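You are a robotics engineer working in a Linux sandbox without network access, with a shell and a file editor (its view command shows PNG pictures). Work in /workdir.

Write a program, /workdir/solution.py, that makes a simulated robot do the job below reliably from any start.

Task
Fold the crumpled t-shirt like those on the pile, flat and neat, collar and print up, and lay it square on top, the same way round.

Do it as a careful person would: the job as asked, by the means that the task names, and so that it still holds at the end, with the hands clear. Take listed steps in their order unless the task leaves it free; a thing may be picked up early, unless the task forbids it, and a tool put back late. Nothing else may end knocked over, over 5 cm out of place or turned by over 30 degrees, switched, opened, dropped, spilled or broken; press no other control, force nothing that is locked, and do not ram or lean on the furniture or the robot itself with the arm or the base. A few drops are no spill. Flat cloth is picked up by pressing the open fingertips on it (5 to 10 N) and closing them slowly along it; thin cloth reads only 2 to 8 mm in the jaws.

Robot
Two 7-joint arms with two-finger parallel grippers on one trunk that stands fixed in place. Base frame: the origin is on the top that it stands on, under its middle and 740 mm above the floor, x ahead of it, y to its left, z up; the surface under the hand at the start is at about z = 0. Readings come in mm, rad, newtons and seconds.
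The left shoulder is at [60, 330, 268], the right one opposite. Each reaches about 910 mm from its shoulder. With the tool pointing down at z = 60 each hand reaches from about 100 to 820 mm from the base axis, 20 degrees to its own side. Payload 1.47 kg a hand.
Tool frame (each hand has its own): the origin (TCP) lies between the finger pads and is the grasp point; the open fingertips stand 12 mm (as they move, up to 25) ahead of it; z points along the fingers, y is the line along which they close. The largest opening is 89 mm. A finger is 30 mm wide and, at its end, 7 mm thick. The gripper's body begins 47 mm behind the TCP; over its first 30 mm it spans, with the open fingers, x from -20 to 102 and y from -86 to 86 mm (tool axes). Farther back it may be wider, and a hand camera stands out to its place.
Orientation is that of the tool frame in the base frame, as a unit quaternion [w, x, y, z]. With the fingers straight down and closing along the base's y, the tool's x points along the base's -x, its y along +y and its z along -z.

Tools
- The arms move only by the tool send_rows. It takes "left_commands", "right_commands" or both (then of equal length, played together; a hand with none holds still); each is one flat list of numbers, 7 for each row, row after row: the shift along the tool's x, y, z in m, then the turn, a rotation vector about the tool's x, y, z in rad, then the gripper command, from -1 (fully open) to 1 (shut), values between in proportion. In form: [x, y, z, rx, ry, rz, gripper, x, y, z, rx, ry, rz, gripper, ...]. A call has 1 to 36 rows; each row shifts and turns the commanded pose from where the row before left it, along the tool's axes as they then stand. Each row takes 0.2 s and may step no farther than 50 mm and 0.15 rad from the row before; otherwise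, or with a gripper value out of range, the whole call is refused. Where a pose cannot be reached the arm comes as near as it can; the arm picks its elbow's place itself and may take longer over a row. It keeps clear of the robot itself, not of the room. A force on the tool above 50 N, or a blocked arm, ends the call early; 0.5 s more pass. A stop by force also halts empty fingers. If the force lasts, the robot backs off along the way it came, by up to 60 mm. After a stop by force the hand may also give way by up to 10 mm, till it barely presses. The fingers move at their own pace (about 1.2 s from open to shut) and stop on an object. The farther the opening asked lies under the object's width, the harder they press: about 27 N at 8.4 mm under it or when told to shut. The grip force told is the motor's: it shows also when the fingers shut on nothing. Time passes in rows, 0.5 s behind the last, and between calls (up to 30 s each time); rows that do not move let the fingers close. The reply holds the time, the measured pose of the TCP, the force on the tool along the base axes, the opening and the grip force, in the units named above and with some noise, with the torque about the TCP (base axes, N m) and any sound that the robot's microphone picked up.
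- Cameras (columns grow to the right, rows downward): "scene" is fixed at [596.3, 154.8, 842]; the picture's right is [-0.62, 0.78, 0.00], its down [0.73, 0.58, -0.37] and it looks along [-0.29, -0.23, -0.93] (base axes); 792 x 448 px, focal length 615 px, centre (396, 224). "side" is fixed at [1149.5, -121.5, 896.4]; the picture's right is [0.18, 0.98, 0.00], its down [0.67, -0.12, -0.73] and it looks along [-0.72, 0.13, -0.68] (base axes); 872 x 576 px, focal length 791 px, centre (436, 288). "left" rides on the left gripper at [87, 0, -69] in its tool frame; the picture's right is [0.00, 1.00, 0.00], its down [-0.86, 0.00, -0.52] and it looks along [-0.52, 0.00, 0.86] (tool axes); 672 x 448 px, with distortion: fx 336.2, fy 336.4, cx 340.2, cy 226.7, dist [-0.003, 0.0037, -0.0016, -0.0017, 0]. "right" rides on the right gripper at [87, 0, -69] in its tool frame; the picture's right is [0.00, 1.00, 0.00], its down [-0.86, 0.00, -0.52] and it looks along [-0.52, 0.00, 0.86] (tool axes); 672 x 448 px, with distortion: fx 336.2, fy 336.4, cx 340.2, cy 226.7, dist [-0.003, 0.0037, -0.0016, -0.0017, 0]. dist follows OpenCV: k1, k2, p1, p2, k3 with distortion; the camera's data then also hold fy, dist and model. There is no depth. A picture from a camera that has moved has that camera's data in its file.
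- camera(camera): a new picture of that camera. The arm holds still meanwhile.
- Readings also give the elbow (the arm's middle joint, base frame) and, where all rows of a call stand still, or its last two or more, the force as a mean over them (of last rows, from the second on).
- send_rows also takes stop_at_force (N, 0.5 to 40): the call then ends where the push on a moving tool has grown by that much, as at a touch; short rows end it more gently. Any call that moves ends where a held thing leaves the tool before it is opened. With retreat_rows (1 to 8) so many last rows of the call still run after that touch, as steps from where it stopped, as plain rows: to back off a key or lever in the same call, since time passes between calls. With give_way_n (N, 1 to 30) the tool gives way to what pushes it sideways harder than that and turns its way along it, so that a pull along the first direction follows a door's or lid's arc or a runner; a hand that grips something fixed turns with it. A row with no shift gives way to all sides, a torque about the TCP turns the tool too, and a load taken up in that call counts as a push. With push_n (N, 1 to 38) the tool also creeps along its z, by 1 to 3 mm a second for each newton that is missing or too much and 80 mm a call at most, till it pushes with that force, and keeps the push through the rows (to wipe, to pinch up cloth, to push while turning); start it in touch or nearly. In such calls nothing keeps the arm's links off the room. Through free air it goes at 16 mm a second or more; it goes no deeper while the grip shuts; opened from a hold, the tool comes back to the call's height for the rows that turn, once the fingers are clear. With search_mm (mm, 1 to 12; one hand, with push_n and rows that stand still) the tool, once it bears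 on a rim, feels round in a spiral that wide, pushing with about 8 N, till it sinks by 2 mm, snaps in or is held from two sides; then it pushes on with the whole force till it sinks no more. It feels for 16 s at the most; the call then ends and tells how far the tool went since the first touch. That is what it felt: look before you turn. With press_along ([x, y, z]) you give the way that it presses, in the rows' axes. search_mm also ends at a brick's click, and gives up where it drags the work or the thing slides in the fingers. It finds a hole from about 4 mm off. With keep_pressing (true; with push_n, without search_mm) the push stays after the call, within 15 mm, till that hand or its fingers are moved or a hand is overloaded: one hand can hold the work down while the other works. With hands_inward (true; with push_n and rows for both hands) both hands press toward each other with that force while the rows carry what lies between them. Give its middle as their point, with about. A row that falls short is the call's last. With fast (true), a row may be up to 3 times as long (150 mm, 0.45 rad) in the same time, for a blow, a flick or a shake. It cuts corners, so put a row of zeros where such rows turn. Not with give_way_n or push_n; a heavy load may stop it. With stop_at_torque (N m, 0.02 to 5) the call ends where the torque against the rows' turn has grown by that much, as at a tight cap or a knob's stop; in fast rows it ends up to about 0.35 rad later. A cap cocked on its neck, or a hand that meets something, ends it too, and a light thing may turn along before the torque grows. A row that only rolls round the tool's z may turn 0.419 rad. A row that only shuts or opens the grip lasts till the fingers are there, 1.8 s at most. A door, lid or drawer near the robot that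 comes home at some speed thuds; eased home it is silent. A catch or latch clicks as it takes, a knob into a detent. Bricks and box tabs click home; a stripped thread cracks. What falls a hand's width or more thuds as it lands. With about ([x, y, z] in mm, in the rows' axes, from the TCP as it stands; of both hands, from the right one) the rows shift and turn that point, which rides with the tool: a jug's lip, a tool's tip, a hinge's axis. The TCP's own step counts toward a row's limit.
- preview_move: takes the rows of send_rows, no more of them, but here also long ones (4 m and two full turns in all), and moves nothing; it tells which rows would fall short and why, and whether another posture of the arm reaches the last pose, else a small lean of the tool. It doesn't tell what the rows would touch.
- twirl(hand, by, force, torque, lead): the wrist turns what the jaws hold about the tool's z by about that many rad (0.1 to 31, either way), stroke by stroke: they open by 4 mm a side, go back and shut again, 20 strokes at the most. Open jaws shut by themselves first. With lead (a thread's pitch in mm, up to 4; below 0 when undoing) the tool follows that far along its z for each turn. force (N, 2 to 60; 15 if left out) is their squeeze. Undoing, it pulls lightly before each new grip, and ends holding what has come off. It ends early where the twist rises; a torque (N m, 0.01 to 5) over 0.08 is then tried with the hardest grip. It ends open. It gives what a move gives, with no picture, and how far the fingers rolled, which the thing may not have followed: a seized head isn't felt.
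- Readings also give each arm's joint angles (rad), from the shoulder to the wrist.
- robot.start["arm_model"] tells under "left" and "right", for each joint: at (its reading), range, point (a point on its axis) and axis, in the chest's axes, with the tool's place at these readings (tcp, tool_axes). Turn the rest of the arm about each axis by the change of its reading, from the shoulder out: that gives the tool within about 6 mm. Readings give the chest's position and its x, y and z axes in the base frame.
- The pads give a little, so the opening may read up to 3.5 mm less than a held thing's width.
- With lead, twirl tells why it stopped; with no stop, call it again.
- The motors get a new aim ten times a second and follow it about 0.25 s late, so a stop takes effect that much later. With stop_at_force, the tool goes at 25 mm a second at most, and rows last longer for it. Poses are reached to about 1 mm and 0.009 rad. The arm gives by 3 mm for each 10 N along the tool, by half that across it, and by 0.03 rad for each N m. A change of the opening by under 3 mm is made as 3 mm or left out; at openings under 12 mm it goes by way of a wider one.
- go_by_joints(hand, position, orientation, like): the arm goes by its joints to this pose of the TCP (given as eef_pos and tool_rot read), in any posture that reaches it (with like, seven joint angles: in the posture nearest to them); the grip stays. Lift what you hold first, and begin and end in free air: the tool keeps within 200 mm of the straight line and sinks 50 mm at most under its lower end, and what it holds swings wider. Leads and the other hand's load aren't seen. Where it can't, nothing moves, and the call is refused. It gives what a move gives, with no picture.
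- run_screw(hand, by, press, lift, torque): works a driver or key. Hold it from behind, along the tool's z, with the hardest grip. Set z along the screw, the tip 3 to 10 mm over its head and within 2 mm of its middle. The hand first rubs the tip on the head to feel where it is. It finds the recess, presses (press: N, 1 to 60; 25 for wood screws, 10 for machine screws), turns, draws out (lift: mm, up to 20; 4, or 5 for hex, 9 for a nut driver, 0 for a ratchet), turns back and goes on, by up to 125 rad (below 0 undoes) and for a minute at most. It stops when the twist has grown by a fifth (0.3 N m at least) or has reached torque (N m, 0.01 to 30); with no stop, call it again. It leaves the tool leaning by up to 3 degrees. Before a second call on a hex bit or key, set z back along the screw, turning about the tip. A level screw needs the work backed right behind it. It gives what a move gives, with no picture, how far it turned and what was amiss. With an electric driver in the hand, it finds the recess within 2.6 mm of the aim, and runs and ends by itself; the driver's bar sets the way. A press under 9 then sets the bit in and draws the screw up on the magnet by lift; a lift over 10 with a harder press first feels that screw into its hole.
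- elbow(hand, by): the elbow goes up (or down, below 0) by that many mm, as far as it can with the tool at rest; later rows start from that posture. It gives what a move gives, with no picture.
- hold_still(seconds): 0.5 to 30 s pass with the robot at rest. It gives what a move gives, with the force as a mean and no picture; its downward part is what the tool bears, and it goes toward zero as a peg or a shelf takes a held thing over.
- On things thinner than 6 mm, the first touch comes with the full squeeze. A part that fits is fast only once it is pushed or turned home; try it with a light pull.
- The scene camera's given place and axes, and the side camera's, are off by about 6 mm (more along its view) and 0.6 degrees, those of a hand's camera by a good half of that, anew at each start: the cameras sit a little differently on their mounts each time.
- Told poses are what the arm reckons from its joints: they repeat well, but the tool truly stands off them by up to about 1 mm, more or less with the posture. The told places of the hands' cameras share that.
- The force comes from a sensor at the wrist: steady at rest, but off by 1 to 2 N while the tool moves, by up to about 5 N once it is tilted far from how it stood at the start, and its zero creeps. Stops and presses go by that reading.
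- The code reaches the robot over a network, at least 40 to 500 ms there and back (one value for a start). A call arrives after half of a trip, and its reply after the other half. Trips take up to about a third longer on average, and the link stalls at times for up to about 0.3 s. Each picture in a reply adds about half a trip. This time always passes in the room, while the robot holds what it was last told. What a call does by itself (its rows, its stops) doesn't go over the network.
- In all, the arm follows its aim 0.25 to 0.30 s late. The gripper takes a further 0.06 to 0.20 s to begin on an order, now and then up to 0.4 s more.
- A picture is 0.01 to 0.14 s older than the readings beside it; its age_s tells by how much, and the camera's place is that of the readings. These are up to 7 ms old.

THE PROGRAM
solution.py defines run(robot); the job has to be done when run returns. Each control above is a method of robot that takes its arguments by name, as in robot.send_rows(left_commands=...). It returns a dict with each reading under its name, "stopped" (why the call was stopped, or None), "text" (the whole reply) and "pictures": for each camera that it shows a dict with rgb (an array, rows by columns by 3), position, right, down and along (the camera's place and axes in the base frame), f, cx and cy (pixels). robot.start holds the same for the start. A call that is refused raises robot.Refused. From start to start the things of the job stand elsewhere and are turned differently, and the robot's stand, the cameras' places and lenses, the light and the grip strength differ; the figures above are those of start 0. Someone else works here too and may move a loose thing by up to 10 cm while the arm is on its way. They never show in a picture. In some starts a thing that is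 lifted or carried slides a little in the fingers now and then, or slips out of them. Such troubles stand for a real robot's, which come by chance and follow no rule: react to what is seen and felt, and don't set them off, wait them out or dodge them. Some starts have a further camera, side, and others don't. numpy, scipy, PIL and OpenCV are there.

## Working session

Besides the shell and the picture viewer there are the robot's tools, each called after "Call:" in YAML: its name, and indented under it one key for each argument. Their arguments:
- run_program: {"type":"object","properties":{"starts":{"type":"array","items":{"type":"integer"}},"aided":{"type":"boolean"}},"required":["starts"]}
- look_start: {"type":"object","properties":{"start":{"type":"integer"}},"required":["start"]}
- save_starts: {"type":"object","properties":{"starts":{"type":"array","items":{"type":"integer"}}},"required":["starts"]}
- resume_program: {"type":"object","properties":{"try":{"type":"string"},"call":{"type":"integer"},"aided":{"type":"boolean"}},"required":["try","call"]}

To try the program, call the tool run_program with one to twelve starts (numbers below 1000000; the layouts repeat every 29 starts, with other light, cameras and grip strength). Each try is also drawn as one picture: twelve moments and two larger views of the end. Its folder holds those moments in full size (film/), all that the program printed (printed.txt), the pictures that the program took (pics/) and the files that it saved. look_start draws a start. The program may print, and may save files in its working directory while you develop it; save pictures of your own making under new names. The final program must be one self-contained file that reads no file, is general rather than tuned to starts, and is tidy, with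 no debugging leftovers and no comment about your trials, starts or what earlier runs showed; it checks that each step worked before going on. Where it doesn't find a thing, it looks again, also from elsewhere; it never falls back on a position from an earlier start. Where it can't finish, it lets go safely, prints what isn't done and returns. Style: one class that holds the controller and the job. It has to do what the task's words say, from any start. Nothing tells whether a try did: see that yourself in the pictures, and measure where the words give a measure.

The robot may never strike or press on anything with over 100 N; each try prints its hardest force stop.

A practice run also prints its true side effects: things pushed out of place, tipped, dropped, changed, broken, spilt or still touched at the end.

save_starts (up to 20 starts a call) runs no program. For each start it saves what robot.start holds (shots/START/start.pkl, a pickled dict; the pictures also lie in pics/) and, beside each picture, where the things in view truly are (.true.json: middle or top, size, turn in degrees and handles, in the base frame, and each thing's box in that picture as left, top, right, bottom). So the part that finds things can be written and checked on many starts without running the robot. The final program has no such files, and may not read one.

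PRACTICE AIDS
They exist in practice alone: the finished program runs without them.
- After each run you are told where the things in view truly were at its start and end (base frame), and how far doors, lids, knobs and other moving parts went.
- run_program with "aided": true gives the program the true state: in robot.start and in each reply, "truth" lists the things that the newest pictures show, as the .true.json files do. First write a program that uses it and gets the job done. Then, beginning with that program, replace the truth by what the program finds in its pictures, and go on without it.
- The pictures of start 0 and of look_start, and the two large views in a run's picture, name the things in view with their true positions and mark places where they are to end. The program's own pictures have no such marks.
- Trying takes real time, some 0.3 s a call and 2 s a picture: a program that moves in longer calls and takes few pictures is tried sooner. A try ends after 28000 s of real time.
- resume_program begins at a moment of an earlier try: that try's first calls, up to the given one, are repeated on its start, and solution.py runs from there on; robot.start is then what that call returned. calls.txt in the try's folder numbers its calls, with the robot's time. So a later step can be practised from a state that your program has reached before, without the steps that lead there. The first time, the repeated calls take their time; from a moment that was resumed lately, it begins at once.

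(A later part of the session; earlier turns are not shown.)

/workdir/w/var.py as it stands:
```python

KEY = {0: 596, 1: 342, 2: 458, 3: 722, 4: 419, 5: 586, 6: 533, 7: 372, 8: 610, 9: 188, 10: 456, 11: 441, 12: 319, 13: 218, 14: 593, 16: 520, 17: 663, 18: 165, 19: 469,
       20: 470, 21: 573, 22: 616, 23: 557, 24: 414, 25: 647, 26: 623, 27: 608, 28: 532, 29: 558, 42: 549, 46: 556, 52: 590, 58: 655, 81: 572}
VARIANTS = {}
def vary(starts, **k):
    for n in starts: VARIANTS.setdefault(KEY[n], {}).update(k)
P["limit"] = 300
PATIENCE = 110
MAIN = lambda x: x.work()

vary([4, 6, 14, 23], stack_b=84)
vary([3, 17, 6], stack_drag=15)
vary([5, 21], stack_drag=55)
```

View /tmp/a.png

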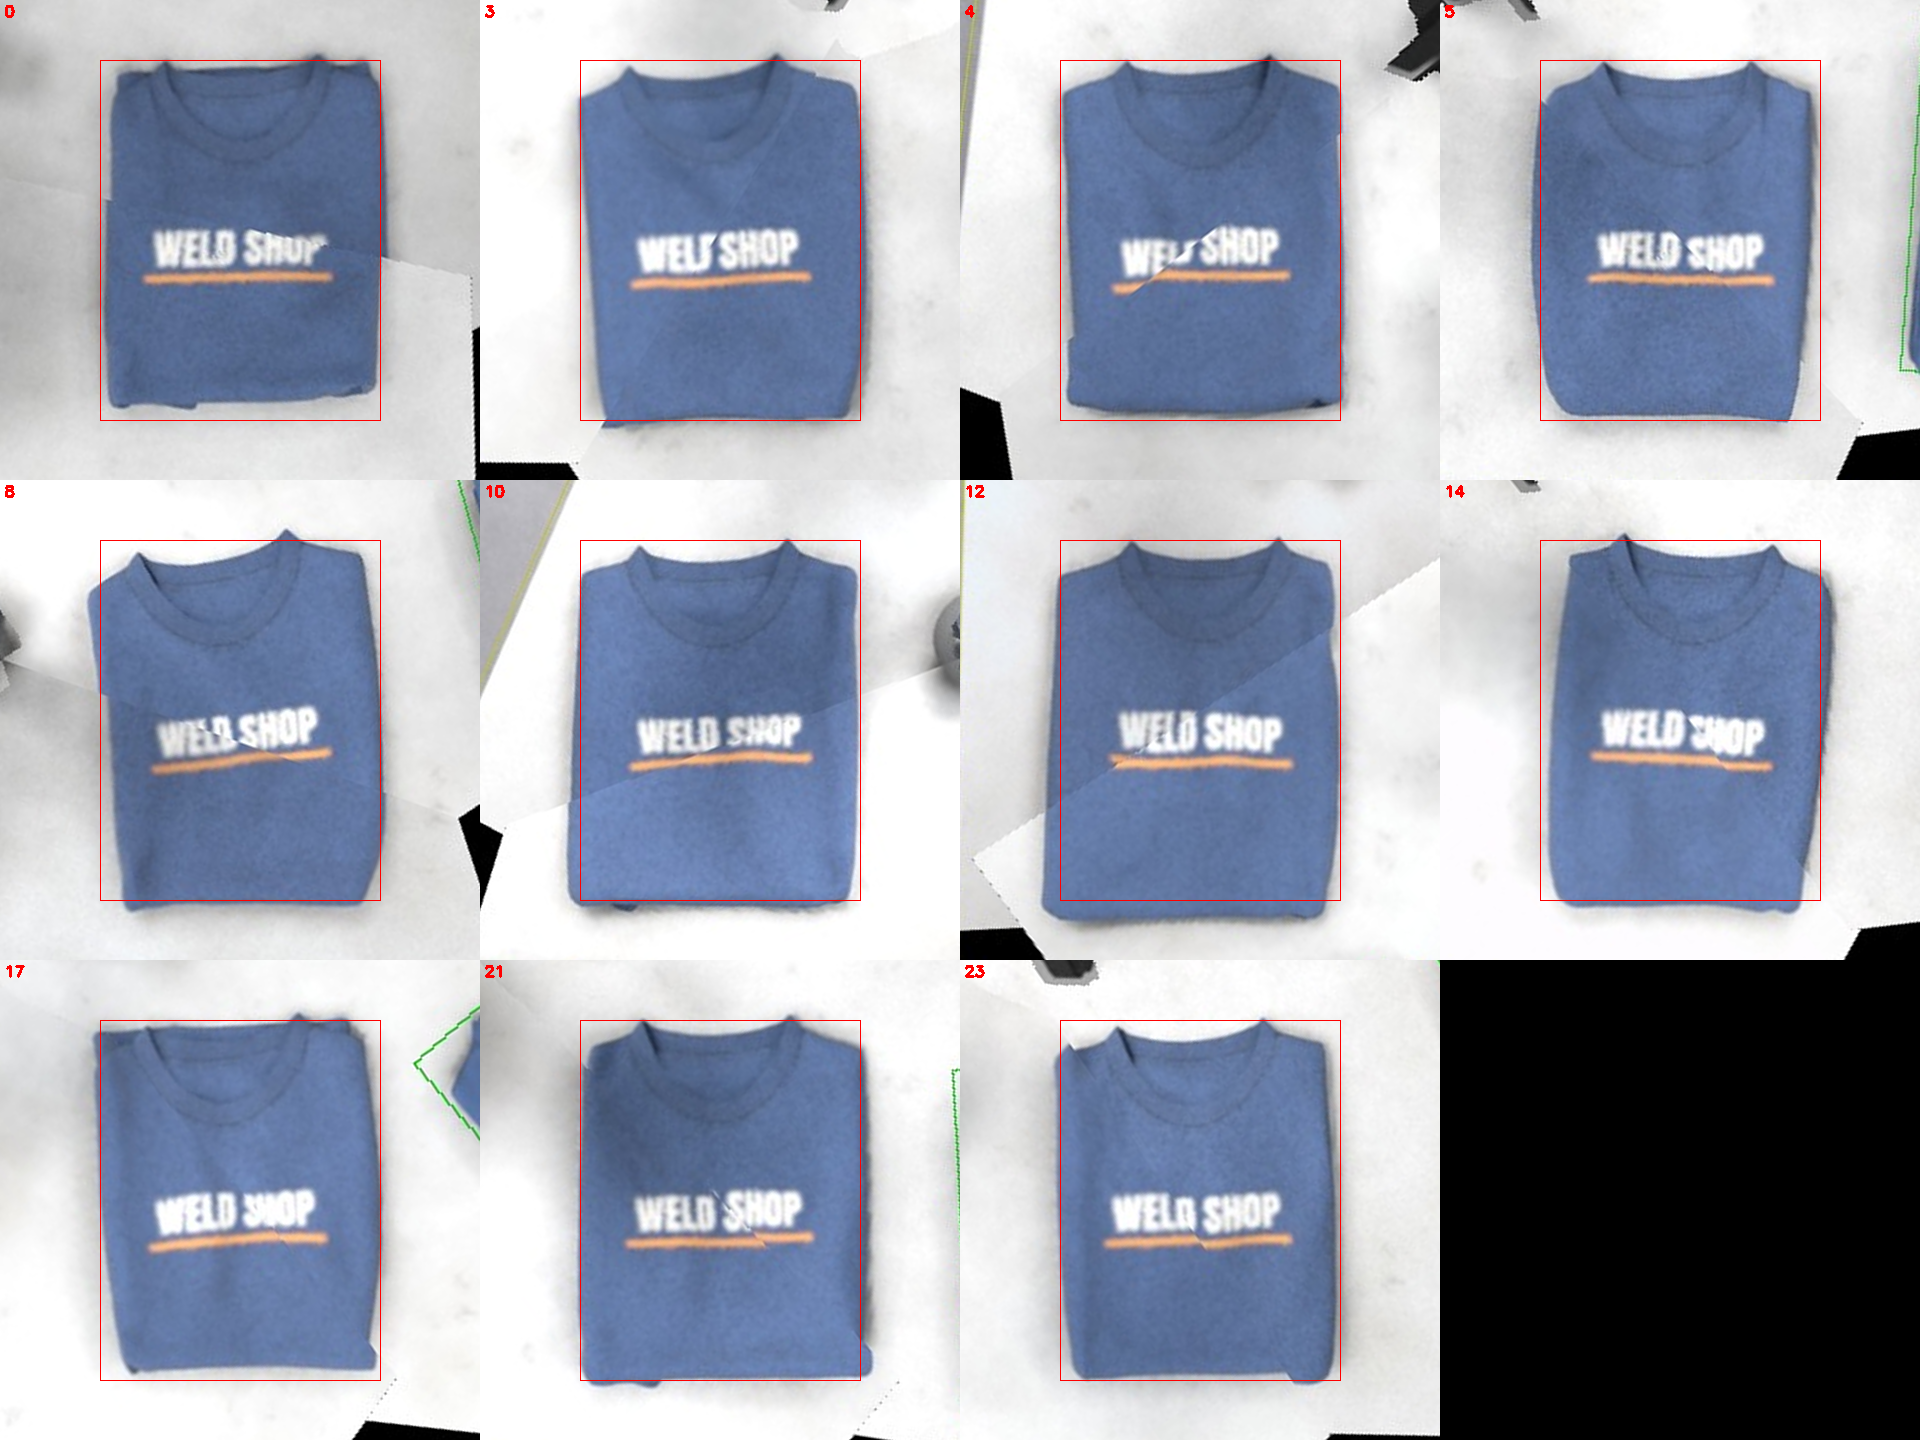

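```bash
cd /workdir/w; wc -l main.py dev.py var.py; sed -n 1,330p main.py
```

```text
  987 main.py
  145 dev.py
   13 var.py
 1145 total
"""Fold the crumpled t-shirt and lay it on the pile.

The shirt is opened by its lowest tips, laid out by its hem, halved, tucked to the pile's width and carried over.
Each of these is a pinch with both hands, a taut hang and a drape.

Places in the plane are complex numbers x + iy in mm. A frame is (origin, unit direction); a shirt's frame starts on
the orange line of its print and points to the collar. A hand's state is [x, y, z, heading, lean x, lean y]: where
its fingertips are, and how it is rolled and tilted, in degrees.
"""
import cv2
import numpy as np
from scipy import ndimage
from scipy.spatial.transform import Rotation

HANDS = ("left", "right")
UP = np.array([0.0, 0.0, 1.0])
TIP = 24.0              # fingertips ahead of the TCP
OPEN = 89.0             # widest opening
PATIENCE = 900.0        # seconds after which no new attempt is begun

# The shirt in its own frame.
COLLAR, SHOULDER, FOLD, HEM = 225.0, 187.0, -135.0, -460.0
SIDE, SLEEVE = 230.0, 365.0
CREASE = 139.0          # from the middle to where a side is turned under

# The pile in the frame of its top shirt.
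PILE_MIDDLE, PILE_LENGTH, PILE_WIDTH, PILE_TOP = 40.0, 360.0, 280.0, 40.0

P = dict(close=9.9, inset=26, run=110, halve_a=-131, halve_w=42, halve_pull=3.5, tuck_w=62, tuck_pull=4.5, tuck_in=22, turn_z=258,
         stack_w=64, stack_b=68, stack_end=24, stack_f=8, stack_pull=1.03, stack_drag=35, stack_sweep=25, back=28, low=8, tuck_f=8,
         hem_in=32, hem_side=18, tuck_b=129, skew=2.0)


def unit(angle):
    return np.exp(1j * np.radians(angle))


def azimuth(place):
    return np.degrees(np.angle(place))


def wrap(angle):
    return (angle + 180.0) % 360.0 - 180.0


def norm(vector):
    return np.linalg.norm(vector, axis=-1)


def flat(point):
    point = np.asarray(point, float)
    return point[..., 0] + 1j * point[..., 1]


def solid(place, z):
    return np.stack(np.broadcast_arrays(np.real(place), np.imag(place), z), -1)


def stance(place, z, heading, lean=0j):
    return np.stack(np.broadcast_arrays(np.real(place), np.imag(place), z, heading, np.real(lean), np.imag(lean)), -1)


def patch(x0, x1, y0, y1, step):
    """A grid of places."""
    return np.arange(x0, x1 + 1e-6, step)[:, None] + 1j * np.arange(y0, y1 + 1e-6, step)


def world(frame, local):
    return frame[0] + frame[1] * local


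def local(frame, place):
    return (place - frame[0]) / frame[1]


def excess(amount):
    """A cost that is nil below zero and grows ever faster above."""
    return np.maximum(amount, 0) ** 2 / 40


def other(hand):
    return HANDS[hand == "left"]


class ShirtFolder:
    """The controller and the job. A step that doesn't work raises RuntimeError."""

    def __init__(self, robot):
        self.robot = robot
        self.now = robot.start
        self.grip = dict.fromkeys(HANDS, OPEN)
        chest = np.array(robot.start["chest axes"], float).T
        models = robot.start["arm_model"]
        self.shoulder = {h: chest @ models[h]["point"][0] + robot.start["chest position"] for h in HANDS}
        self.sense = {h: np.sign(models[h]["axis"][0][2]) for h in HANDS}
        self.white, self.views = {}, []
        self.pile = None        # frame of the pile's top shirt
        self.brink = None       # frame on the table's far edge, pointing outward
        self.middle = None      # the middle of the free part of the table
        self.shirt = None       # frame in which the shirt was last laid

    def call(self, name, **arguments):
        try:
            reply = getattr(self.robot, name)(**arguments)
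        except self.robot.Refused as refusal:
            raise RuntimeError(f"{name} was refused: {refusal}") from None
        if "left_eef_pos" in reply:
            self.now = reply
        return reply

    # ------------------------------------------------------------------ the arms' geometry

    def axes(self, hand):
        w, x, y, z = self.now[hand + "_tool_rot"]
        return Rotation.from_quat([x, y, z, w])

    def tip(self, hand):
        return np.array(self.now[hand + "_eef_pos"], float) + self.axes(hand).apply(TIP * UP)

    def width(self, hand):
        return self.now[hand + "_width"]

    def holds(self, hand):
        return self.grip[hand] == 0 and self.width(hand) > 0.8

    def bearing(self, hand, place):
        return azimuth(place - flat(self.shoulder[hand]))

    def state(self, hand):
        axes, tip = self.axes(hand), self.tip(hand)
        z = axes.apply(UP)
        lean = unit(azimuth(flat(z))) * np.degrees(np.arccos(np.clip(-z[2], -1, 1)))
        heading = azimuth(flat((self.tilt(lean).inv() * axes).apply([1, 0, 0])))
        bearing = self.bearing(hand, flat(tip))
        return stance(flat(tip), tip[2], bearing + wrap(heading - bearing), lean)

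    @staticmethod
    def tilt(lean):
        return Rotation.from_rotvec(solid(-1j * lean, 0), degrees=True)

    def poses(self, states):
        """The TCP's positions and rotations."""
        roll = Rotation.from_euler("zx", np.c_[-states[:, 3], np.full(len(states), 180)], degrees=True)
        axes = self.tilt(flat(states[:, 4:])) * roll
        return states[:, :3] - axes.apply(TIP * UP), axes

    def wrist(self, hand, states):
        """Where the wrist joint and the flange are."""
        lean = flat(states[..., 4:]) * np.pi / 180
        z = solid(lean * np.sinc(abs(lean) / np.pi), -np.cos(abs(lean)))
        flange = states[..., :3] - (247 + TIP) * z
        offset = np.cross(z, solid(unit(self.bearing(hand, flat(states[..., :3] - 100 * z)) + 90), 0))
        return flange - 76 * offset / np.maximum(norm(offset), 1e-6)[..., None], flange

    def strain(self, hand, states):
        """By how many mm the wrist is outside the shell in which the arm moves freely."""
        d = self.wrist(hand, states)[0] - self.shoulder[hand]
        return (np.maximum(norm(d) - 612, 0) + np.maximum(205 - norm(d), 0)
                + np.maximum(np.minimum(150 - abs(flat(d)), 260 - d[..., 2]), 0))

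    def reachable(self, hand, states):
        """The states with as much lean added, away from the shoulder or toward it, as the reach asks."""
        states = np.array(states, float, ndmin=2)
        extra = np.arange(-35.0, 120.0)
        options = states[:, None] + stance(0j, 0, 0, extra * unit(self.bearing(hand, flat(states)))[:, None])
        return options[np.arange(len(states)), np.argmin(self.strain(hand, options) + 0.25 * abs(extra), 1)]

    def body(self, hand, states, elbow=None):
        """Centres and radii of spheres that cover the arm; the last four are the gripper."""
        tcp, axes = self.poses(states)
        wrist, flange = self.wrist(hand, states)
        shoulder = np.broadcast_to(self.shoulder[hand], wrist.shape)
        if elbow is None:
            d = wrist - shoulder
            reach = np.minimum(norm(d), 648)
            bend = np.arccos(np.clip((298 ** 2 + reach ** 2 - 351 ** 2) / (2 * 298 * reach), -1, 1))
            pitch = np.arctan2(d[:, 2], abs(flat(d))) + bend
            elbow = shoulder + 298 * solid(unit(azimuth(flat(d))) * np.cos(pitch), np.sin(pitch))
        links = ((shoulder * [1, 1, 0.1], shoulder, 4, 66), (shoulder, elbow, 5, 68), (elbow, wrist, 6, 58),
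                 (flange, flange + (tcp - flange) * 0.62, 4, 46))
        spheres = [(a + (b - a) * t, radius) for a, b, count, radius in links for t in np.linspace(0, 1, count)]
        spheres += [(tcp + axes.apply(point), 31) for point in ((0, 45, -55), (0, -45, -55), (76, 0, -70), (0, 0, 0))]
        return np.stack([centre for centre, _ in spheres], 1), np.array([radius for _, radius in spheres])

    def gap(self, left, right):
        """The gap between the arms for each pair of states."""
        (a, ra), (b, rb) = self.body("left", left), self.body("right", right)
        return (norm(a[:, :, None] - b[:, None]) - ra[:, None] - rb).min((1, 2))

    def clearance(self, left, right):
        """The gap between the arms, or between one of them and the mast, whichever is less."""
        gap = self.gap(left, right)
        for centres, radii in (self.body("left", left), self.body("right", right)):
            gap = np.minimum(gap, (abs(flat(centres)) - radii - np.where(centres[..., 2] < 130, 35, 0)).min(1))
        return gap

    def depth(self, states, opening):
        """How far the lowest part of a tilted gripper lies under the middle of its fingertips."""
        parts = [(x, y * side, z) for side in (1, -1) for x, y, z in (
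            (15, opening / 2 + 7, 0), (-15, opening / 2 + 7, 0), (102, 25, -71), (-20, 50 + 0.4 * opening, -71),
            (20, 50 + 0.4 * opening, -71), (-46, 0, -150))]
        return -(self.poses(states)[1].as_matrix()[:, 2] @ np.transpose(parts)).min(1)

    # ------------------------------------------------------------------ motion

    def tracks(self, paths, step):
        """Cut the hands' paths through their way points into rows that they run together."""
        last = {h: self.state(h) for h in paths}
        tracks = {h: [] for h in paths}
        for k in range(max(map(len, paths.values()))):
            dense, effort = {}, 1e-6
            for h, path in paths.items():
                goal = np.array(path[min(k, len(path) - 1)], float)
                bearing = self.bearing(h, flat(goal))
                goal[3] = bearing + wrap(goal[3] - bearing)
                dense[h] = self.reachable(h, np.linspace(last[h], goal, 41))
                dense[h][0] = tracks[h][-1][-1] if k else last[h]
                last[h] = goal
                tcp, axes = self.poses(dense[h])
                turns = (axes[:-1].inv() * axes[1:]).magnitude()
                effort = np.maximum(effort, np.maximum(norm(np.diff(tcp, axis=0)) / step, turns / 0.14))
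            effort = np.r_[0, np.cumsum(effort)]
            marks = np.linspace(0, effort[-1], int(np.ceil(effort[-1])) + 1)[1:]
            for h in paths:
                tracks[h].append(np.stack([np.interp(marks, effort, column) for column in dense[h].T], 1))
        return {h: np.vstack(parts) for h, parts in tracks.items()}

    def rows(self, hand, track):
        here, turned, rows = np.array(self.now[hand + "_eef_pos"], float), self.axes(hand), []
        tcp, axes = self.poses(track)
        for k in range(len(track)):
            shift, turn = turned.inv().apply(tcp[k] - here), (turned.inv() * axes[k]).as_rotvec()
            shift, turn = shift * min(1, 49.8 / (norm(shift) + 1e-9)), turn * min(1, 0.149 / (norm(turn) + 1e-9))
            rows += [*shift / 1000, *turn, 1 - 2 * self.grip[hand] / OPEN]
            here, turned = here + turned.apply(shift), turned * Rotation.from_rotvec(turn)
        return [float(value) for value in rows]

    def move(self, paths, step=47.0, rest=0, slack=15.0, **options):
        """Run the hands through their way points, skipping rows that fall short; they must end within slack mm."""
        tracks = {h: np.vstack([t] + [t[-1]] * rest) for h, t in self.tracks(paths, step).items()}
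        gaps = self.gap(*np.broadcast_arrays(*(tracks.get(h, self.state(h)[None]) for h in HANDS)))
        if gaps.min() < min(gaps[0], 0) - 15:
            raise RuntimeError("the arms would meet")
        for _ in range(10):
            part = {h: track[:35] for h, track in tracks.items()}
            reply = self.call("send_rows", **{h + "_commands": self.rows(h, t) for h, t in part.items()}, **options)
            for h in HANDS:
                if self.grip[h] == 0 and not self.holds(h):
                    self.grip[h] = 60
                    raise RuntimeError(f"the cloth left the {h} hand")
            if reply["stopped"]:
                if "stop_at_force" in options:
                    return
                raise RuntimeError("a move was stopped: " + reply["stopped"])
            misses = np.max([norm((t - self.state(h)) * [1, 1, 1, 2, 2, 2]) for h, t in part.items()], 0)
            done = len(misses) if misses[-1] < 10 else np.argmin(misses) + 2
            if done >= len(next(iter(tracks.values()))):
                break
            tracks = {h: track[done:] for h, track in tracks.items()}
        if max(norm(self.tip(h) - track[-1, :3]) for h, track in tracks.items()) > slack:
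            raise RuntimeError("a hand fell short of its goal")

    def fingers(self, hands, openings, **options):
        """Set the fingers to one opening after the other, with the hands at rest."""
        rows = [float(value) for opening in openings for value in (0, 0, 0, 0, 0, 0, 1 - 2 * opening / OPEN)]
        self.grip.update(dict.fromkeys(hands, openings[-1]))
        self.call("send_rows", **{h + "_commands": rows for h in hands}, **options)

    def unwind(self, hand):
        """Go by the joints to a lookout in front of the shoulder, with the elbow up and the wrist unwound."""
        goal = self.upright(hand, flat(self.shoulder[hand]) + 345 * unit(-17 if hand == "left" else 17), 520, 36)
        tcp, axes = self.poses(goal[None])
        like = np.array([np.radians(goal[3]) * self.sense[hand], 0, 0, 1.7, 0, 1, 0])
        self.call("go_by_joints", hand=hand, position=tcp[0].tolist(),
                  orientation=np.roll(axes.as_quat()[0], 1).tolist(), like=like.tolist())

    def wound(self, hand):
        joints = self.now[hand + "_joint angles"]
        return abs(joints[2]) > 1.1 or abs(joints[4]) > 1.5

    def upright(self, hand, place, z, lean=0.0):
        """The state with the wrist unwound and the fingers tilted away from the shoulder."""
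        bearing = self.bearing(hand, place)
        return stance(place, z, bearing, lean * unit(bearing))

    def berth(self, hand):
        """Where a hand waits."""
        return flat(self.shoulder[hand]) + 330 * unit(15 if hand == "left" else -15)

    def waiting(self, hand):
        return self.upright(hand, self.berth(hand), 470, 31)

    def pair(self):
        """The middle between the hands, the azimuth from the right to the left one and their distance."""
        left, right = flat(self.tip("left")), flat(self.tip("right"))
        return (left + right) / 2, 90 + wrap(azimuth(left - right) - 90), abs(left - right)

    @staticmethod
    def apart(places, distance):
        """The shifts that bring the hands from these places to at least this distance from each other."""
        middle = np.mean(list(places.values()))
        return {h: unit(azimuth(place - middle)) * max(distance / 2 - abs(place - middle), 0) * (len(places) - 1)
                for h, place in places.items()}

    def splay(self, angle, span):
        """The leans of both hands that keep their bodies and cameras apart when their holds are close."""
        inward = np.array([-1, 1])
        facing = inward * unit(np.array([self.state(h)[3] for h in HANDS]) - self.pair()[1]).real
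        return inward * unit(angle) * np.clip((210 - span) / 3, 0, 28) * (0.65 + 0.35 * facing)

    def carry(self, ways, **options):
        """Move both hands as one, through (middle, azimuth, distance, z, lean); the last two may be given per hand."""
        last = [*self.pair(), np.array([self.tip(h)[2] for h in HANDS]), ways[0][4]]
        twist = {h: self.state(h)[3] - last[1] for h in HANDS}
        paths = {h: [] for h in HANDS}
        for way in ways:
            count = int(abs(way[1] - last[1]) // 18) + 1
            for t in np.linspace(0, 1, count + 1)[1:]:
                middle, angle, span, heights, leans = (a + (b - a) * t for a, b in zip(last, way))
                for h, side, z, lean in np.broadcast(HANDS, (0.5, -0.5), heights, leans + self.splay(angle, span)):
                    place = middle + unit(angle) * span * side
                    bearing = self.bearing(h, place)
                    paths[h].append(stance(place, z, bearing + np.clip(angle + twist[h] - bearing, -155, 155), lean))
            last = way
        self.move(paths, **options)

    # ------------------------------------------------------------------ pinching

    def stances(self, hand, place, floor, ridge, goal, turn):
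        """Costs and states for pinching up a ridge of this azimuth, which is then turned and brought to the goal."""
```

```bash
cd /workdir/w; sed -n 330,680p main.py
```

```text
        """Costs and states for pinching up a ridge of this azimuth, which is then turned and brought to the goal."""
        heading, skew, lean = (grid.ravel() for grid in np.meshgrid(
            [ridge, ridge + 180], [0, -20, 20, -40, 40], [-15, -8, 0, 10, 20, 30, 38, 45, 52]))
        bearing = self.bearing(hand, place)
        heading = bearing + wrap(heading + skew - bearing)
        states = stance(place, floor, heading, lean * unit(heading))
        roll = np.maximum(abs(heading - bearing), abs(heading + turn - self.bearing(hand, goal)))
        cost = P["skew"] * abs(skew) + abs(lean) + 3 * self.strain(hand, states) + 0.1 * roll + 4 * np.maximum(roll - 150, 0)
        arrival = self.reachable(hand, stance(goal, PILE_TOP, heading + turn))
        return cost + np.maximum(self.depth(arrival, 34) - 20, 0), states

    def pinch(self, places, ridge, goals=None, opening=42.0, force=7.0, thickness=6.0):
        """Press the open fingertips on the cloth at these places and close them along it."""
        goals = goals or places
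        turn = 0.0
        if len(places) == 2:
            turn = np.diff([wrap(azimuth(p["left"] - p["right"]) - 90) for p in (places, goals)])[0]
        costs, states = {}, {}
        for h in HANDS:
            costs[h], states[h] = np.zeros(1), self.state(h)[None]
            if h in places:
                floor = PILE_TOP * (self.on_pile(places[h]) > -25)
                cost, options = self.stances(h, places[h], floor, ridge[h] if isinstance(ridge, dict) else ridge, goals[h], turn)
                if len(places) == 2:
                    cost -= 15 * (unit(options[:, 3]) / unit(azimuth(places[h] - places[other(h)]))).real
                best = np.argsort(cost)[:24]
                costs[h], states[h] = cost[best], options[best]
        i, j = np.indices((len(costs["left"]), len(costs["right"]))).reshape(2, -1)
        gap = self.clearance(states["left"][i], states["right"][j])
        k = np.argmin(costs["left"][i] + costs["right"][j] + 0.3 * np.maximum(90 - gap, 0) + 5 * np.maximum(25 - gap, 0))
        todo = {h: states[h][index[k]] for h, index in zip(HANDS, (i, j)) if h in places}
        for attempt in range(3):
            wide = min(opening + 14 * attempt, OPEN)
            self.grip.update(dict.fromkeys(todo, wide))
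            shifts = self.apart({h: places[h] for h in todo}, 250)
            self.move({h: [state + stance(shift, thickness + self.depth(state[None], wide)[0] + rise, 0)
                           for shift, rise in ((shifts[h], 65), (0j, 10))] for h, state in todo.items()})
            closing = [wide] * 5 + list(np.linspace(wide, 12, 1 + int((wide - 12) / P["close"]))[1:]) + [0]
            if len(todo) == 2 and all(norm(state[4:]) < 12 for state in todo.values()):
                self.fingers(todo, closing, push_n=force + attempt)
            else:
                for h in todo:
                    self.fingers([h], closing, push_n=force + attempt, press_along=self.axes(h).inv().apply(-UP).tolist())
            todo = {h: state for h, state in todo.items() if not self.holds(h)}
            if not todo:
                return
        raise RuntimeError("a pinch stays empty")

    def release(self, hands, sweep=0j, opening=34.0):
        """Let go, brush the pinched ridge over by sweep, and rise."""
        self.fingers(hands, [opening])
        ends = {h: self.state(h) + stance(sweep, 2, 0) for h in hands}
        shifts = self.apart({h: flat(end) for h, end in ends.items()}, 230)
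        self.move({h: [end, end + stance(0.1 * sweep, 30, 0), end * [1, 1, 1, 1, 0.6, 0.6] + stance(shifts[h], 90, 0)]
                   for h, end in ends.items()}, slack=80)

    def stretch(self, limit, pull):
        """Draw the hands apart until the cloth between them is taut."""
        middle, angle, _ = self.pair()
        self.carry([(middle, angle, limit, self.tip("left")[2], 0j)], step=25, stop_at_force=pull, slack=80)
        return self.pair()[2]

    # ------------------------------------------------------------------ seeing

    @staticmethod
    def project(picture, points):
        """Columns, rows and depths of points in a picture."""
        d = points - np.asarray(picture["position"])
        depth = np.maximum(d @ np.asarray(picture["along"]), 1e-3)
        x, y = (np.clip(d @ np.asarray(picture[axis]) / depth, -3, 3) for axis in ("right", "down"))
        k1, k2, p1, p2, k3 = picture.get("dist", (0,) * 5)
        r2 = np.minimum(x * x + y * y, 4)
        s = 1 + k1 * r2 + k2 * r2 ** 2 + k3 * r2 ** 3
        x, y = x * s + 2 * p1 * x * y + p2 * (r2 + 2 * x * x), y * s + p1 * (r2 + 2 * y * y) + 2 * p2 * x * y
        return x * picture["f"] + picture["cx"], y * picture.get("fy", picture["f"]) + picture["cy"], depth

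    def study(self, hand, picture):
        """Add layers to a hand's picture: which pixels are not hidden by the robot, and which are cloth."""
        rgb = cv2.GaussianBlur(picture["rgb"].astype(np.float32), (0, 0), 0.7)
        grey = rgb.mean(2)
        rgb /= self.white.setdefault(hand, np.median(rgb[grey >= 0.75 * np.percentile(grey, 98)], 0))
        red, blue = rgb[..., 0], rgb[..., 2]
        hidden = ((rgb.max(2) < 0.42) & (blue < 1.35 * red + 0.02)).astype(np.uint8)
        hidden[:int(0.58 * len(rgb))] = 0
        hidden = cv2.dilate(cv2.morphologyEx(hidden, cv2.MORPH_OPEN, np.ones((5, 5))), np.ones((11, 11)))
        cloth = ndimage.binary_fill_holes(ndimage.binary_opening(blue > 1.45 * red + 0.02, np.ones((2, 2))))
        robot = np.zeros_like(hidden)
        for h in HANDS:
            centres, radii = self.body(h, self.state(h)[None], np.array([self.now[h + "_elbow"]], float))
            count = len(radii) - 8 * (h == hand)
            for u, v, depth, radius in zip(*self.project(picture, centres[0, :count]), radii):
                if depth > 1.2 * radius:
                    cv2.circle(robot, (int(u), int(v)), int(1.3 * radius * picture["f"] / depth), 1, -1)
        clear = (hidden == 0) & (cloth | (robot == 0))
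        layers = dict(clear=clear, cloth=2.0 * cloth - 1, orange=(red - blue > 0.12) & cloth, pale=red)
        return dict(picture, **{name: layer.astype(np.float32) for name, layer in layers.items()})

    def view(self, hands=HANDS):
        self.views = [self.study(h, self.call("camera", camera=h)["pictures"][h]) for h in hands]

    def look(self, place, hands=HANDS, z=435.0):
        """Aim the cameras of free hands at a place and take pictures."""
        back = np.arange(100.0, 460.0, 30.0)
        states = {h: np.tile(self.state(h), (len(back), 1)) for h in HANDS}
        for h in hands:
            aim = place + (150j if h == "left" else -150j) * (len(hands) - 1) - flat(self.shoulder[h])
            out = np.clip(abs(aim) - back, 260, 620)
            lean = 31 + np.degrees(np.arctan2(abs(aim) - 100 - out, z + 125))
            states[h] = self.reachable(h, self.upright(h, flat(self.shoulder[h]) + out * unit(azimuth(aim)), z, lean))
            self.grip[h] = OPEN
        k = np.argmax(np.minimum(self.clearance(states["left"], states["right"]), 70))
        self.move({h: [states[h][k]] for h in hands}, rest=1, slack=200)
        for h in hands:
            if self.wound(h) or norm(self.tip(h) - states[h][k, :3]) > 40:
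                self.unwind(h)
                self.move({h: [states[h][k]]}, rest=1, slack=200)
        self.view(hands)

    def sample(self, view, layer, places, z):
        u, v, _ = self.project(view, solid(places, z))
        return ndimage.map_coordinates(view[layer], [v, u], order=1)

    def shade(self, layer, places, z):
        """A layer's value at these places, as a mean over the pictures that show them."""
        weights = [self.sample(view, "clear", places, z) for view in self.views]
        total = sum(w * self.sample(view, layer, places, z) for w, view in zip(weights, self.views))
        return total / np.maximum(sum(weights), 0.5)

    def cloth(self, places, height=6.0, floor=0.0, pile=False):
        """1 where cloth of this height lies, -1 where none does, and 0 where the pictures don't tell.

        The pile has the shirt's colour, so unless pile is set, what is seen against it doesn't count."""
        total, weight = 0.0, 0.0
        for view in self.views:
            value = np.minimum(*(self.sample(view, "cloth", places, floor + z) for z in (0, height)))
            known = self.sample(view, "clear", places, floor + height / 2)
            if not pile:
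                eye = view["position"]
                above = places + (flat(eye) - places) * PILE_TOP / eye[2]
                known *= (np.maximum(self.on_pile(places), self.on_pile(above)) < -12) | (value < 0)
                known *= local(self.brink, places).real < 0
            total, weight = total + value * known, weight + known
        return total / np.maximum(weight, 0.5)

    def edge(self, frame, start, way, guess, band=8.0, **options):
        """How far the cloth reaches from a local place along a local way; where that is hidden, about the guess."""
        line = patch(0, guess + 170, -band, band, 2.0)
        total = np.cumsum(self.cloth(world(frame, start + way * line), **options).mean(1))
        before_gap = np.cumsum(np.maximum.accumulate(total) - total > 4) == 0
        level = line[before_gap & (total > total[before_gap].max() - 0.6), 0].real + 1
        return float(level.mean() if np.ptp(level) < 16 else np.clip(guess, level[0], level[-1]))

    def border(self, frame, start, way, guess, offsets, **options):
        """Fit a line to an edge: its distance from start, the turn that squares the frame with it, its roughness."""
        ends = [self.edge(frame, start + 1j * way * offset, way, guess, **options) for offset in offsets]
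        slope, distance = np.polyfit(offsets, ends, 1)
        return distance, unit(-np.degrees(np.arctan(slope))), np.abs(ends - distance - slope * np.array(offsets)).max()

    def outline(self, near, radius, **options):
        """The places that the largest piece of cloth around here covers."""
        places = near + patch(-radius, radius, -radius, radius, 3.0)
        labels, count = ndimage.label(ndimage.binary_opening(self.cloth(places, **options) > 0.3, np.ones((3, 3))))
        if not count:
            raise RuntimeError("the shirt is not in sight")
        return places[labels == 1 + np.argmax(np.bincount(labels.ravel())[1:])]

    @staticmethod
    def extreme(points, way):
        """The point that lies farthest along way."""
        reach = (points * abs(way) / way).real
        tips = points[reach > reach.max() - 7]
        return tips[np.argmin(abs(tips - tips.mean()))]

    def end(self, points, way):
        """Where to pinch the piece of cloth that reaches farthest along way, and the azimuth from its tip inward."""
        tip = self.extreme(points, way)
        inward = azimuth(points[abs(points - tip) < 45].mean() - tip)
        return tip + P["inset"] * unit(inward), inward

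    def prints(self, near, radius, z):
        """The frames of the prints that are seen around a place, the nearest first."""
        places = near + patch(-radius - 110, radius + 110, -radius - 110, radius + 110, 2.5)
        orange = self.shade("orange", places, z)
        labels, count = ndimage.label(ndimage.binary_dilation(orange > 0.3, iterations=5))
        frames = []
        for label in range(1, count + 1):
            points, weights = places[labels == label], orange[labels == label]
            centre = np.average(points, weights=weights)
            across = unit(azimuth(np.average((points - centre) ** 2, weights=weights)) / 2)
            ends = np.percentile(((points[weights > 0.3] - centre) / across).real, [1, 99])
            text = patch(18, 46, -60, 60, 4.0)
            sides = [self.shade("pale", centre + way * text, z).mean() for way in (1j * across, -1j * across)]
            if ends[1] - ends[0] > 125 and abs(sides[0] - sides[1]) > 0.08 and abs(centre - near) < radius:
                frames.append((centre + across * ends.mean(), 1j * across * np.sign(sides[0] - sides[1])))
        return sorted(frames, key=lambda frame: abs(frame[0] - near))

    def on_pile(self, places):
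        """How far these places are inside the pile's outline."""
        inner = local(self.pile, places) - PILE_MIDDLE
        return np.minimum(PILE_LENGTH / 2 - abs(inner.real), PILE_WIDTH / 2 - abs(inner.imag))

    def find_pile(self, near, radius):
        """Find the print that has the outline of a folded shirt around it. Tells whether there was one."""
        inner = PILE_MIDDLE + patch(-150, 130, -115, 115, 10.0)
        outer = PILE_MIDDLE + np.r_[patch(-120, 120, -170, 170, 20.0)[:, [0, -1]].ravel(), patch(-210, -210, -120, 120, 20.0)[0]]
        for frame in self.prints(near, radius, PILE_TOP):
            inside, outside = (self.cloth(world(frame, part), 0, PILE_TOP, True) for part in (inner, outer))
            if (inside < -0.5).mean() < 0.03 and (inside > 0.5).mean() > 0.5 and (outside < -0.5).mean() > 0.25:
                self.pile = frame
                return True
        return False

    def find_brink(self):
        """The table's far edge: the sharpest step from pale to dark beyond the pile's fold edge."""
        line = patch(100, 480, -900, 900, 4.0)[:, ::6]
        best = []
        for way in -self.pile[1] * unit(np.arange(-30, 31)):
            places = self.pile[0] + way * line
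            pale, clear = self.shade("pale", places, 0), self.shade("clear", places, 0) > 0.9
            table = (self.cloth(places, pile=True) < 0) & clear
            step = np.clip(pale[:-4] - pale[4:], -0.2, 0.2) * table[:-4] * table[4:]
            score = ndimage.uniform_filter1d(step.sum(1), 3)
            best.append((score.max(), self.pile[0] + way * line[score.argmax() + 2, 0].real, way))
        score, *self.brink = max(best, key=lambda found: found[0])
        if score < 2:
            raise RuntimeError("the table's edge is not in sight")

    # ------------------------------------------------------------------ choosing where to work

    def trespass(self, places):
        """How far these places are off the free part of the table."""
        posts = [(0j, 45)] + [(flat(self.shoulder[h]), 63) for h in HANDS]
        depth = local(self.brink, places).real
        back = min(local(self.brink, post).real for post, _ in posts) - 60
        aside = np.minimum(abs(np.imag(places)) - 440, 400 - np.real(places))
        return np.max([self.on_pile(places), depth, back - depth, aside] + [r - abs(places - post) for post, r in posts], 0)

    def crowding(self, places, weight):
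        """How bad it is for cloth to lie at these places. Far over the table's edge it must never lie."""
        depth = self.trespass(places)
        return weight * (excess(depth + 35) + 0.02 * excess(depth + 130)) + 0.3 * excess(local(self.brink, places).real - 30)

    def effort(self, places, z):
        """How awkward it is for the hands to be at these places; a hand that has none waits in its berth."""
        cost, arms = 0.0, []
        for h in HANDS:
            base = flat(self.shoulder[h])
            place = np.asarray(places.get(h, self.berth(h)))
            arms.append(base + (place - base)[..., None] * np.linspace(0.3, 1, 5))
            if h in places:
                reach = abs(place - base)
                nearest = np.interp(z, (100, 450, 620, 720), (225, 150, 150, 290))
                cost = cost + excess(reach - 690) + excess(nearest - reach) + excess(150 - abs(arms[-1]).min(-1))
                cost = cost + 0.2 * (z < 200) * excess(local(self.brink, place).real + 60) + excess(100 + 0.12 * z - place.real)
                cost = cost + excess(np.minimum(abs(place.imag) - 420, 430 - place.real)) * (z < 200)
        return cost + excess(210 - abs(arms[0][..., None] - arms[1][..., None, :]).min((-1, -2)))

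    def plan(self, cloth, moments, then):
        """The cost and the frame of the best site for a drape.

        cloth: (local place, weight) of what is to lie on the free table. moments: (hands' local places, z) on the
        way. then: the hands' local places for the next pinch, as alternatives."""
        def cost(frame):
            def at(places):
                return {h: world(frame, place) for h, place in places.items()}
            room = sum(self.crowding(world(frame, place), weight) for place, weight in cloth)
            way = sum(self.effort(at(places), z) for places, z in moments) / len(moments)
            return room + 2 * way + np.min([self.effort(at(places), 0) for places in then], 0) + 0.005 * abs(frame[0] - here)

        here = self.pair()[0]
        origins, ways = patch(60, 780, -420, 420, 30.0), unit(np.arange(0, 360, 10))
        for _ in range(2):
            origins, ways = (grid.ravel() for grid in np.meshgrid(origins, ways))
            costs = cost((origins, ways))
            frame = origins[costs.argmin()], ways[costs.argmin()]
            origins, ways = frame[0] + patch(-30, 30, -30, 30, 6.0), frame[1] * unit(np.arange(-10, 11, 2))
        return costs.min(), frame

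    def nook(self, hand, wish, z, busy=None):
        """The state in which a hand is at ease over the table near the wish, and clear of where the other is busy."""
        places = wish + patch(-300, 300, -300, 300, 15.0).ravel()
        cost = 0.1 * abs(places - wish) + self.crowding(places, 0.1) + 0.3 * excess(local(self.brink, places).real + 90)
        cost += excess(200 - abs((places + flat(self.tip(hand))) / 2 - flat(self.shoulder[hand])))
        if busy is None:
            cost += self.effort({hand: places}, z)
        else:
            cost += self.effort({hand: places, other(hand): busy}, z) + excess(340 - abs(places - busy))
        return self.upright(hand, places[cost.argmin()], z)

    @staticmethod
    def moments(holds, way, path):
        """The hands' local places and heights along a path of (offset along way from the holds, z)."""
        return [({h: place + way * offset for h, place in holds.items()}, z) for offset, z in path]

    @staticmethod
    def drape_path(hang, drag, floor=0.0):
        """The path on which hanging cloth of this length comes to lie straight behind the hands."""
        return [(-hang - drag - 10, floor + hang + 35), (30 - 0.6 * (hang + drag), floor + 0.6 * hang), (-35, floor + 70)]

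    # ------------------------------------------------------------------ draping

    def hoist(self, z, shift=0j):
        middle, angle, span = self.pair()
        self.carry([(middle + shift, angle, span, z, 0j)], slack=60)

    def landing(self, places, floor, back, splay):
        """The heights and the lean with which the hands set their holds down, pointing back along the cloth if they can."""
        leans = back * P["back"] * np.array([1, 0.7, 0.35, 0])
        cost, states, heights = -2 * abs(leans), [], []
        for h, place, aside in zip(HANDS, places, splay):
            z = max(floor, PILE_TOP * (self.on_pile(place) > -40))
            states.append(self.reachable(h, stance(place, z, self.state(h)[3], leans + aside)))
            heights.append(z + P["low"] + self.depth(states[-1], 34))
            cost += 3 * self.strain(h, states[-1]) + heights[-1]
        k = np.argmin(cost + 2 * np.maximum(40 - self.gap(*states), 0))
        return np.array(heights)[:, k], leans[k]

    def drape(self, frame, holds, way, path, span, floor=None, step=40.0, gaze=0.0):
        """Bring the hanging shirt over the start of the path and run along it.

        With a floor, the holds are set down on it. With gaze, the hands end tilted so far back along the cloth."""
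        middle, line = (holds["left"] + holds["right"]) / 2, holds["left"] - holds["right"]
        angle = 90 + wrap(azimuth(frame[1] * line) - 90)
        ways = [(world(frame, middle + way * offset), angle, span, z, 0j) for offset, z in path]
        here, facing, _ = self.pair()
        self.carry([(here + (ways[0][0] - here) * 0.25, facing + (angle - facing) * 0.25, span, path[0][1], 0j), ways[0]], rest=2, slack=60)
        ways[-1] = (*ways[-1][:4], -frame[1] * way * gaze)
        if floor is not None:
            z, lean = self.landing([world(frame, holds[h]) for h in HANDS], floor, -frame[1] * way, self.splay(angle, span))
            ways[-1] = (*ways[-1][:2], (span + abs(line)) / 2, np.maximum(ways[-1][3], z + 20), lean)
            ways.append((world(frame, middle), angle, abs(line), z, lean))
        self.carry(ways[1:], step=step, slack=60)

    # ------------------------------------------------------------------ the job

    def survey(self):
        """Find the pile and the table's edge."""
        for h in HANDS:
            self.unwind(h)
        self.view()
        for elsewhere in (None, 450 + 400j, 650 + 100j, 500 - 350j):
            if elsewhere is not None:
                self.look(elsewhere, z=520)
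            if self.find_pile(450 + 0j, 750):
                self.find_brink()
                places = patch(300, 440, -100, 100, 10.0)
                self.middle = places.flat[np.argmin(self.trespass(places) + 0.3 * abs(places - 400))]
                return
        raise RuntimeError("the pile is not in sight")

    def take_lobe(self):
```

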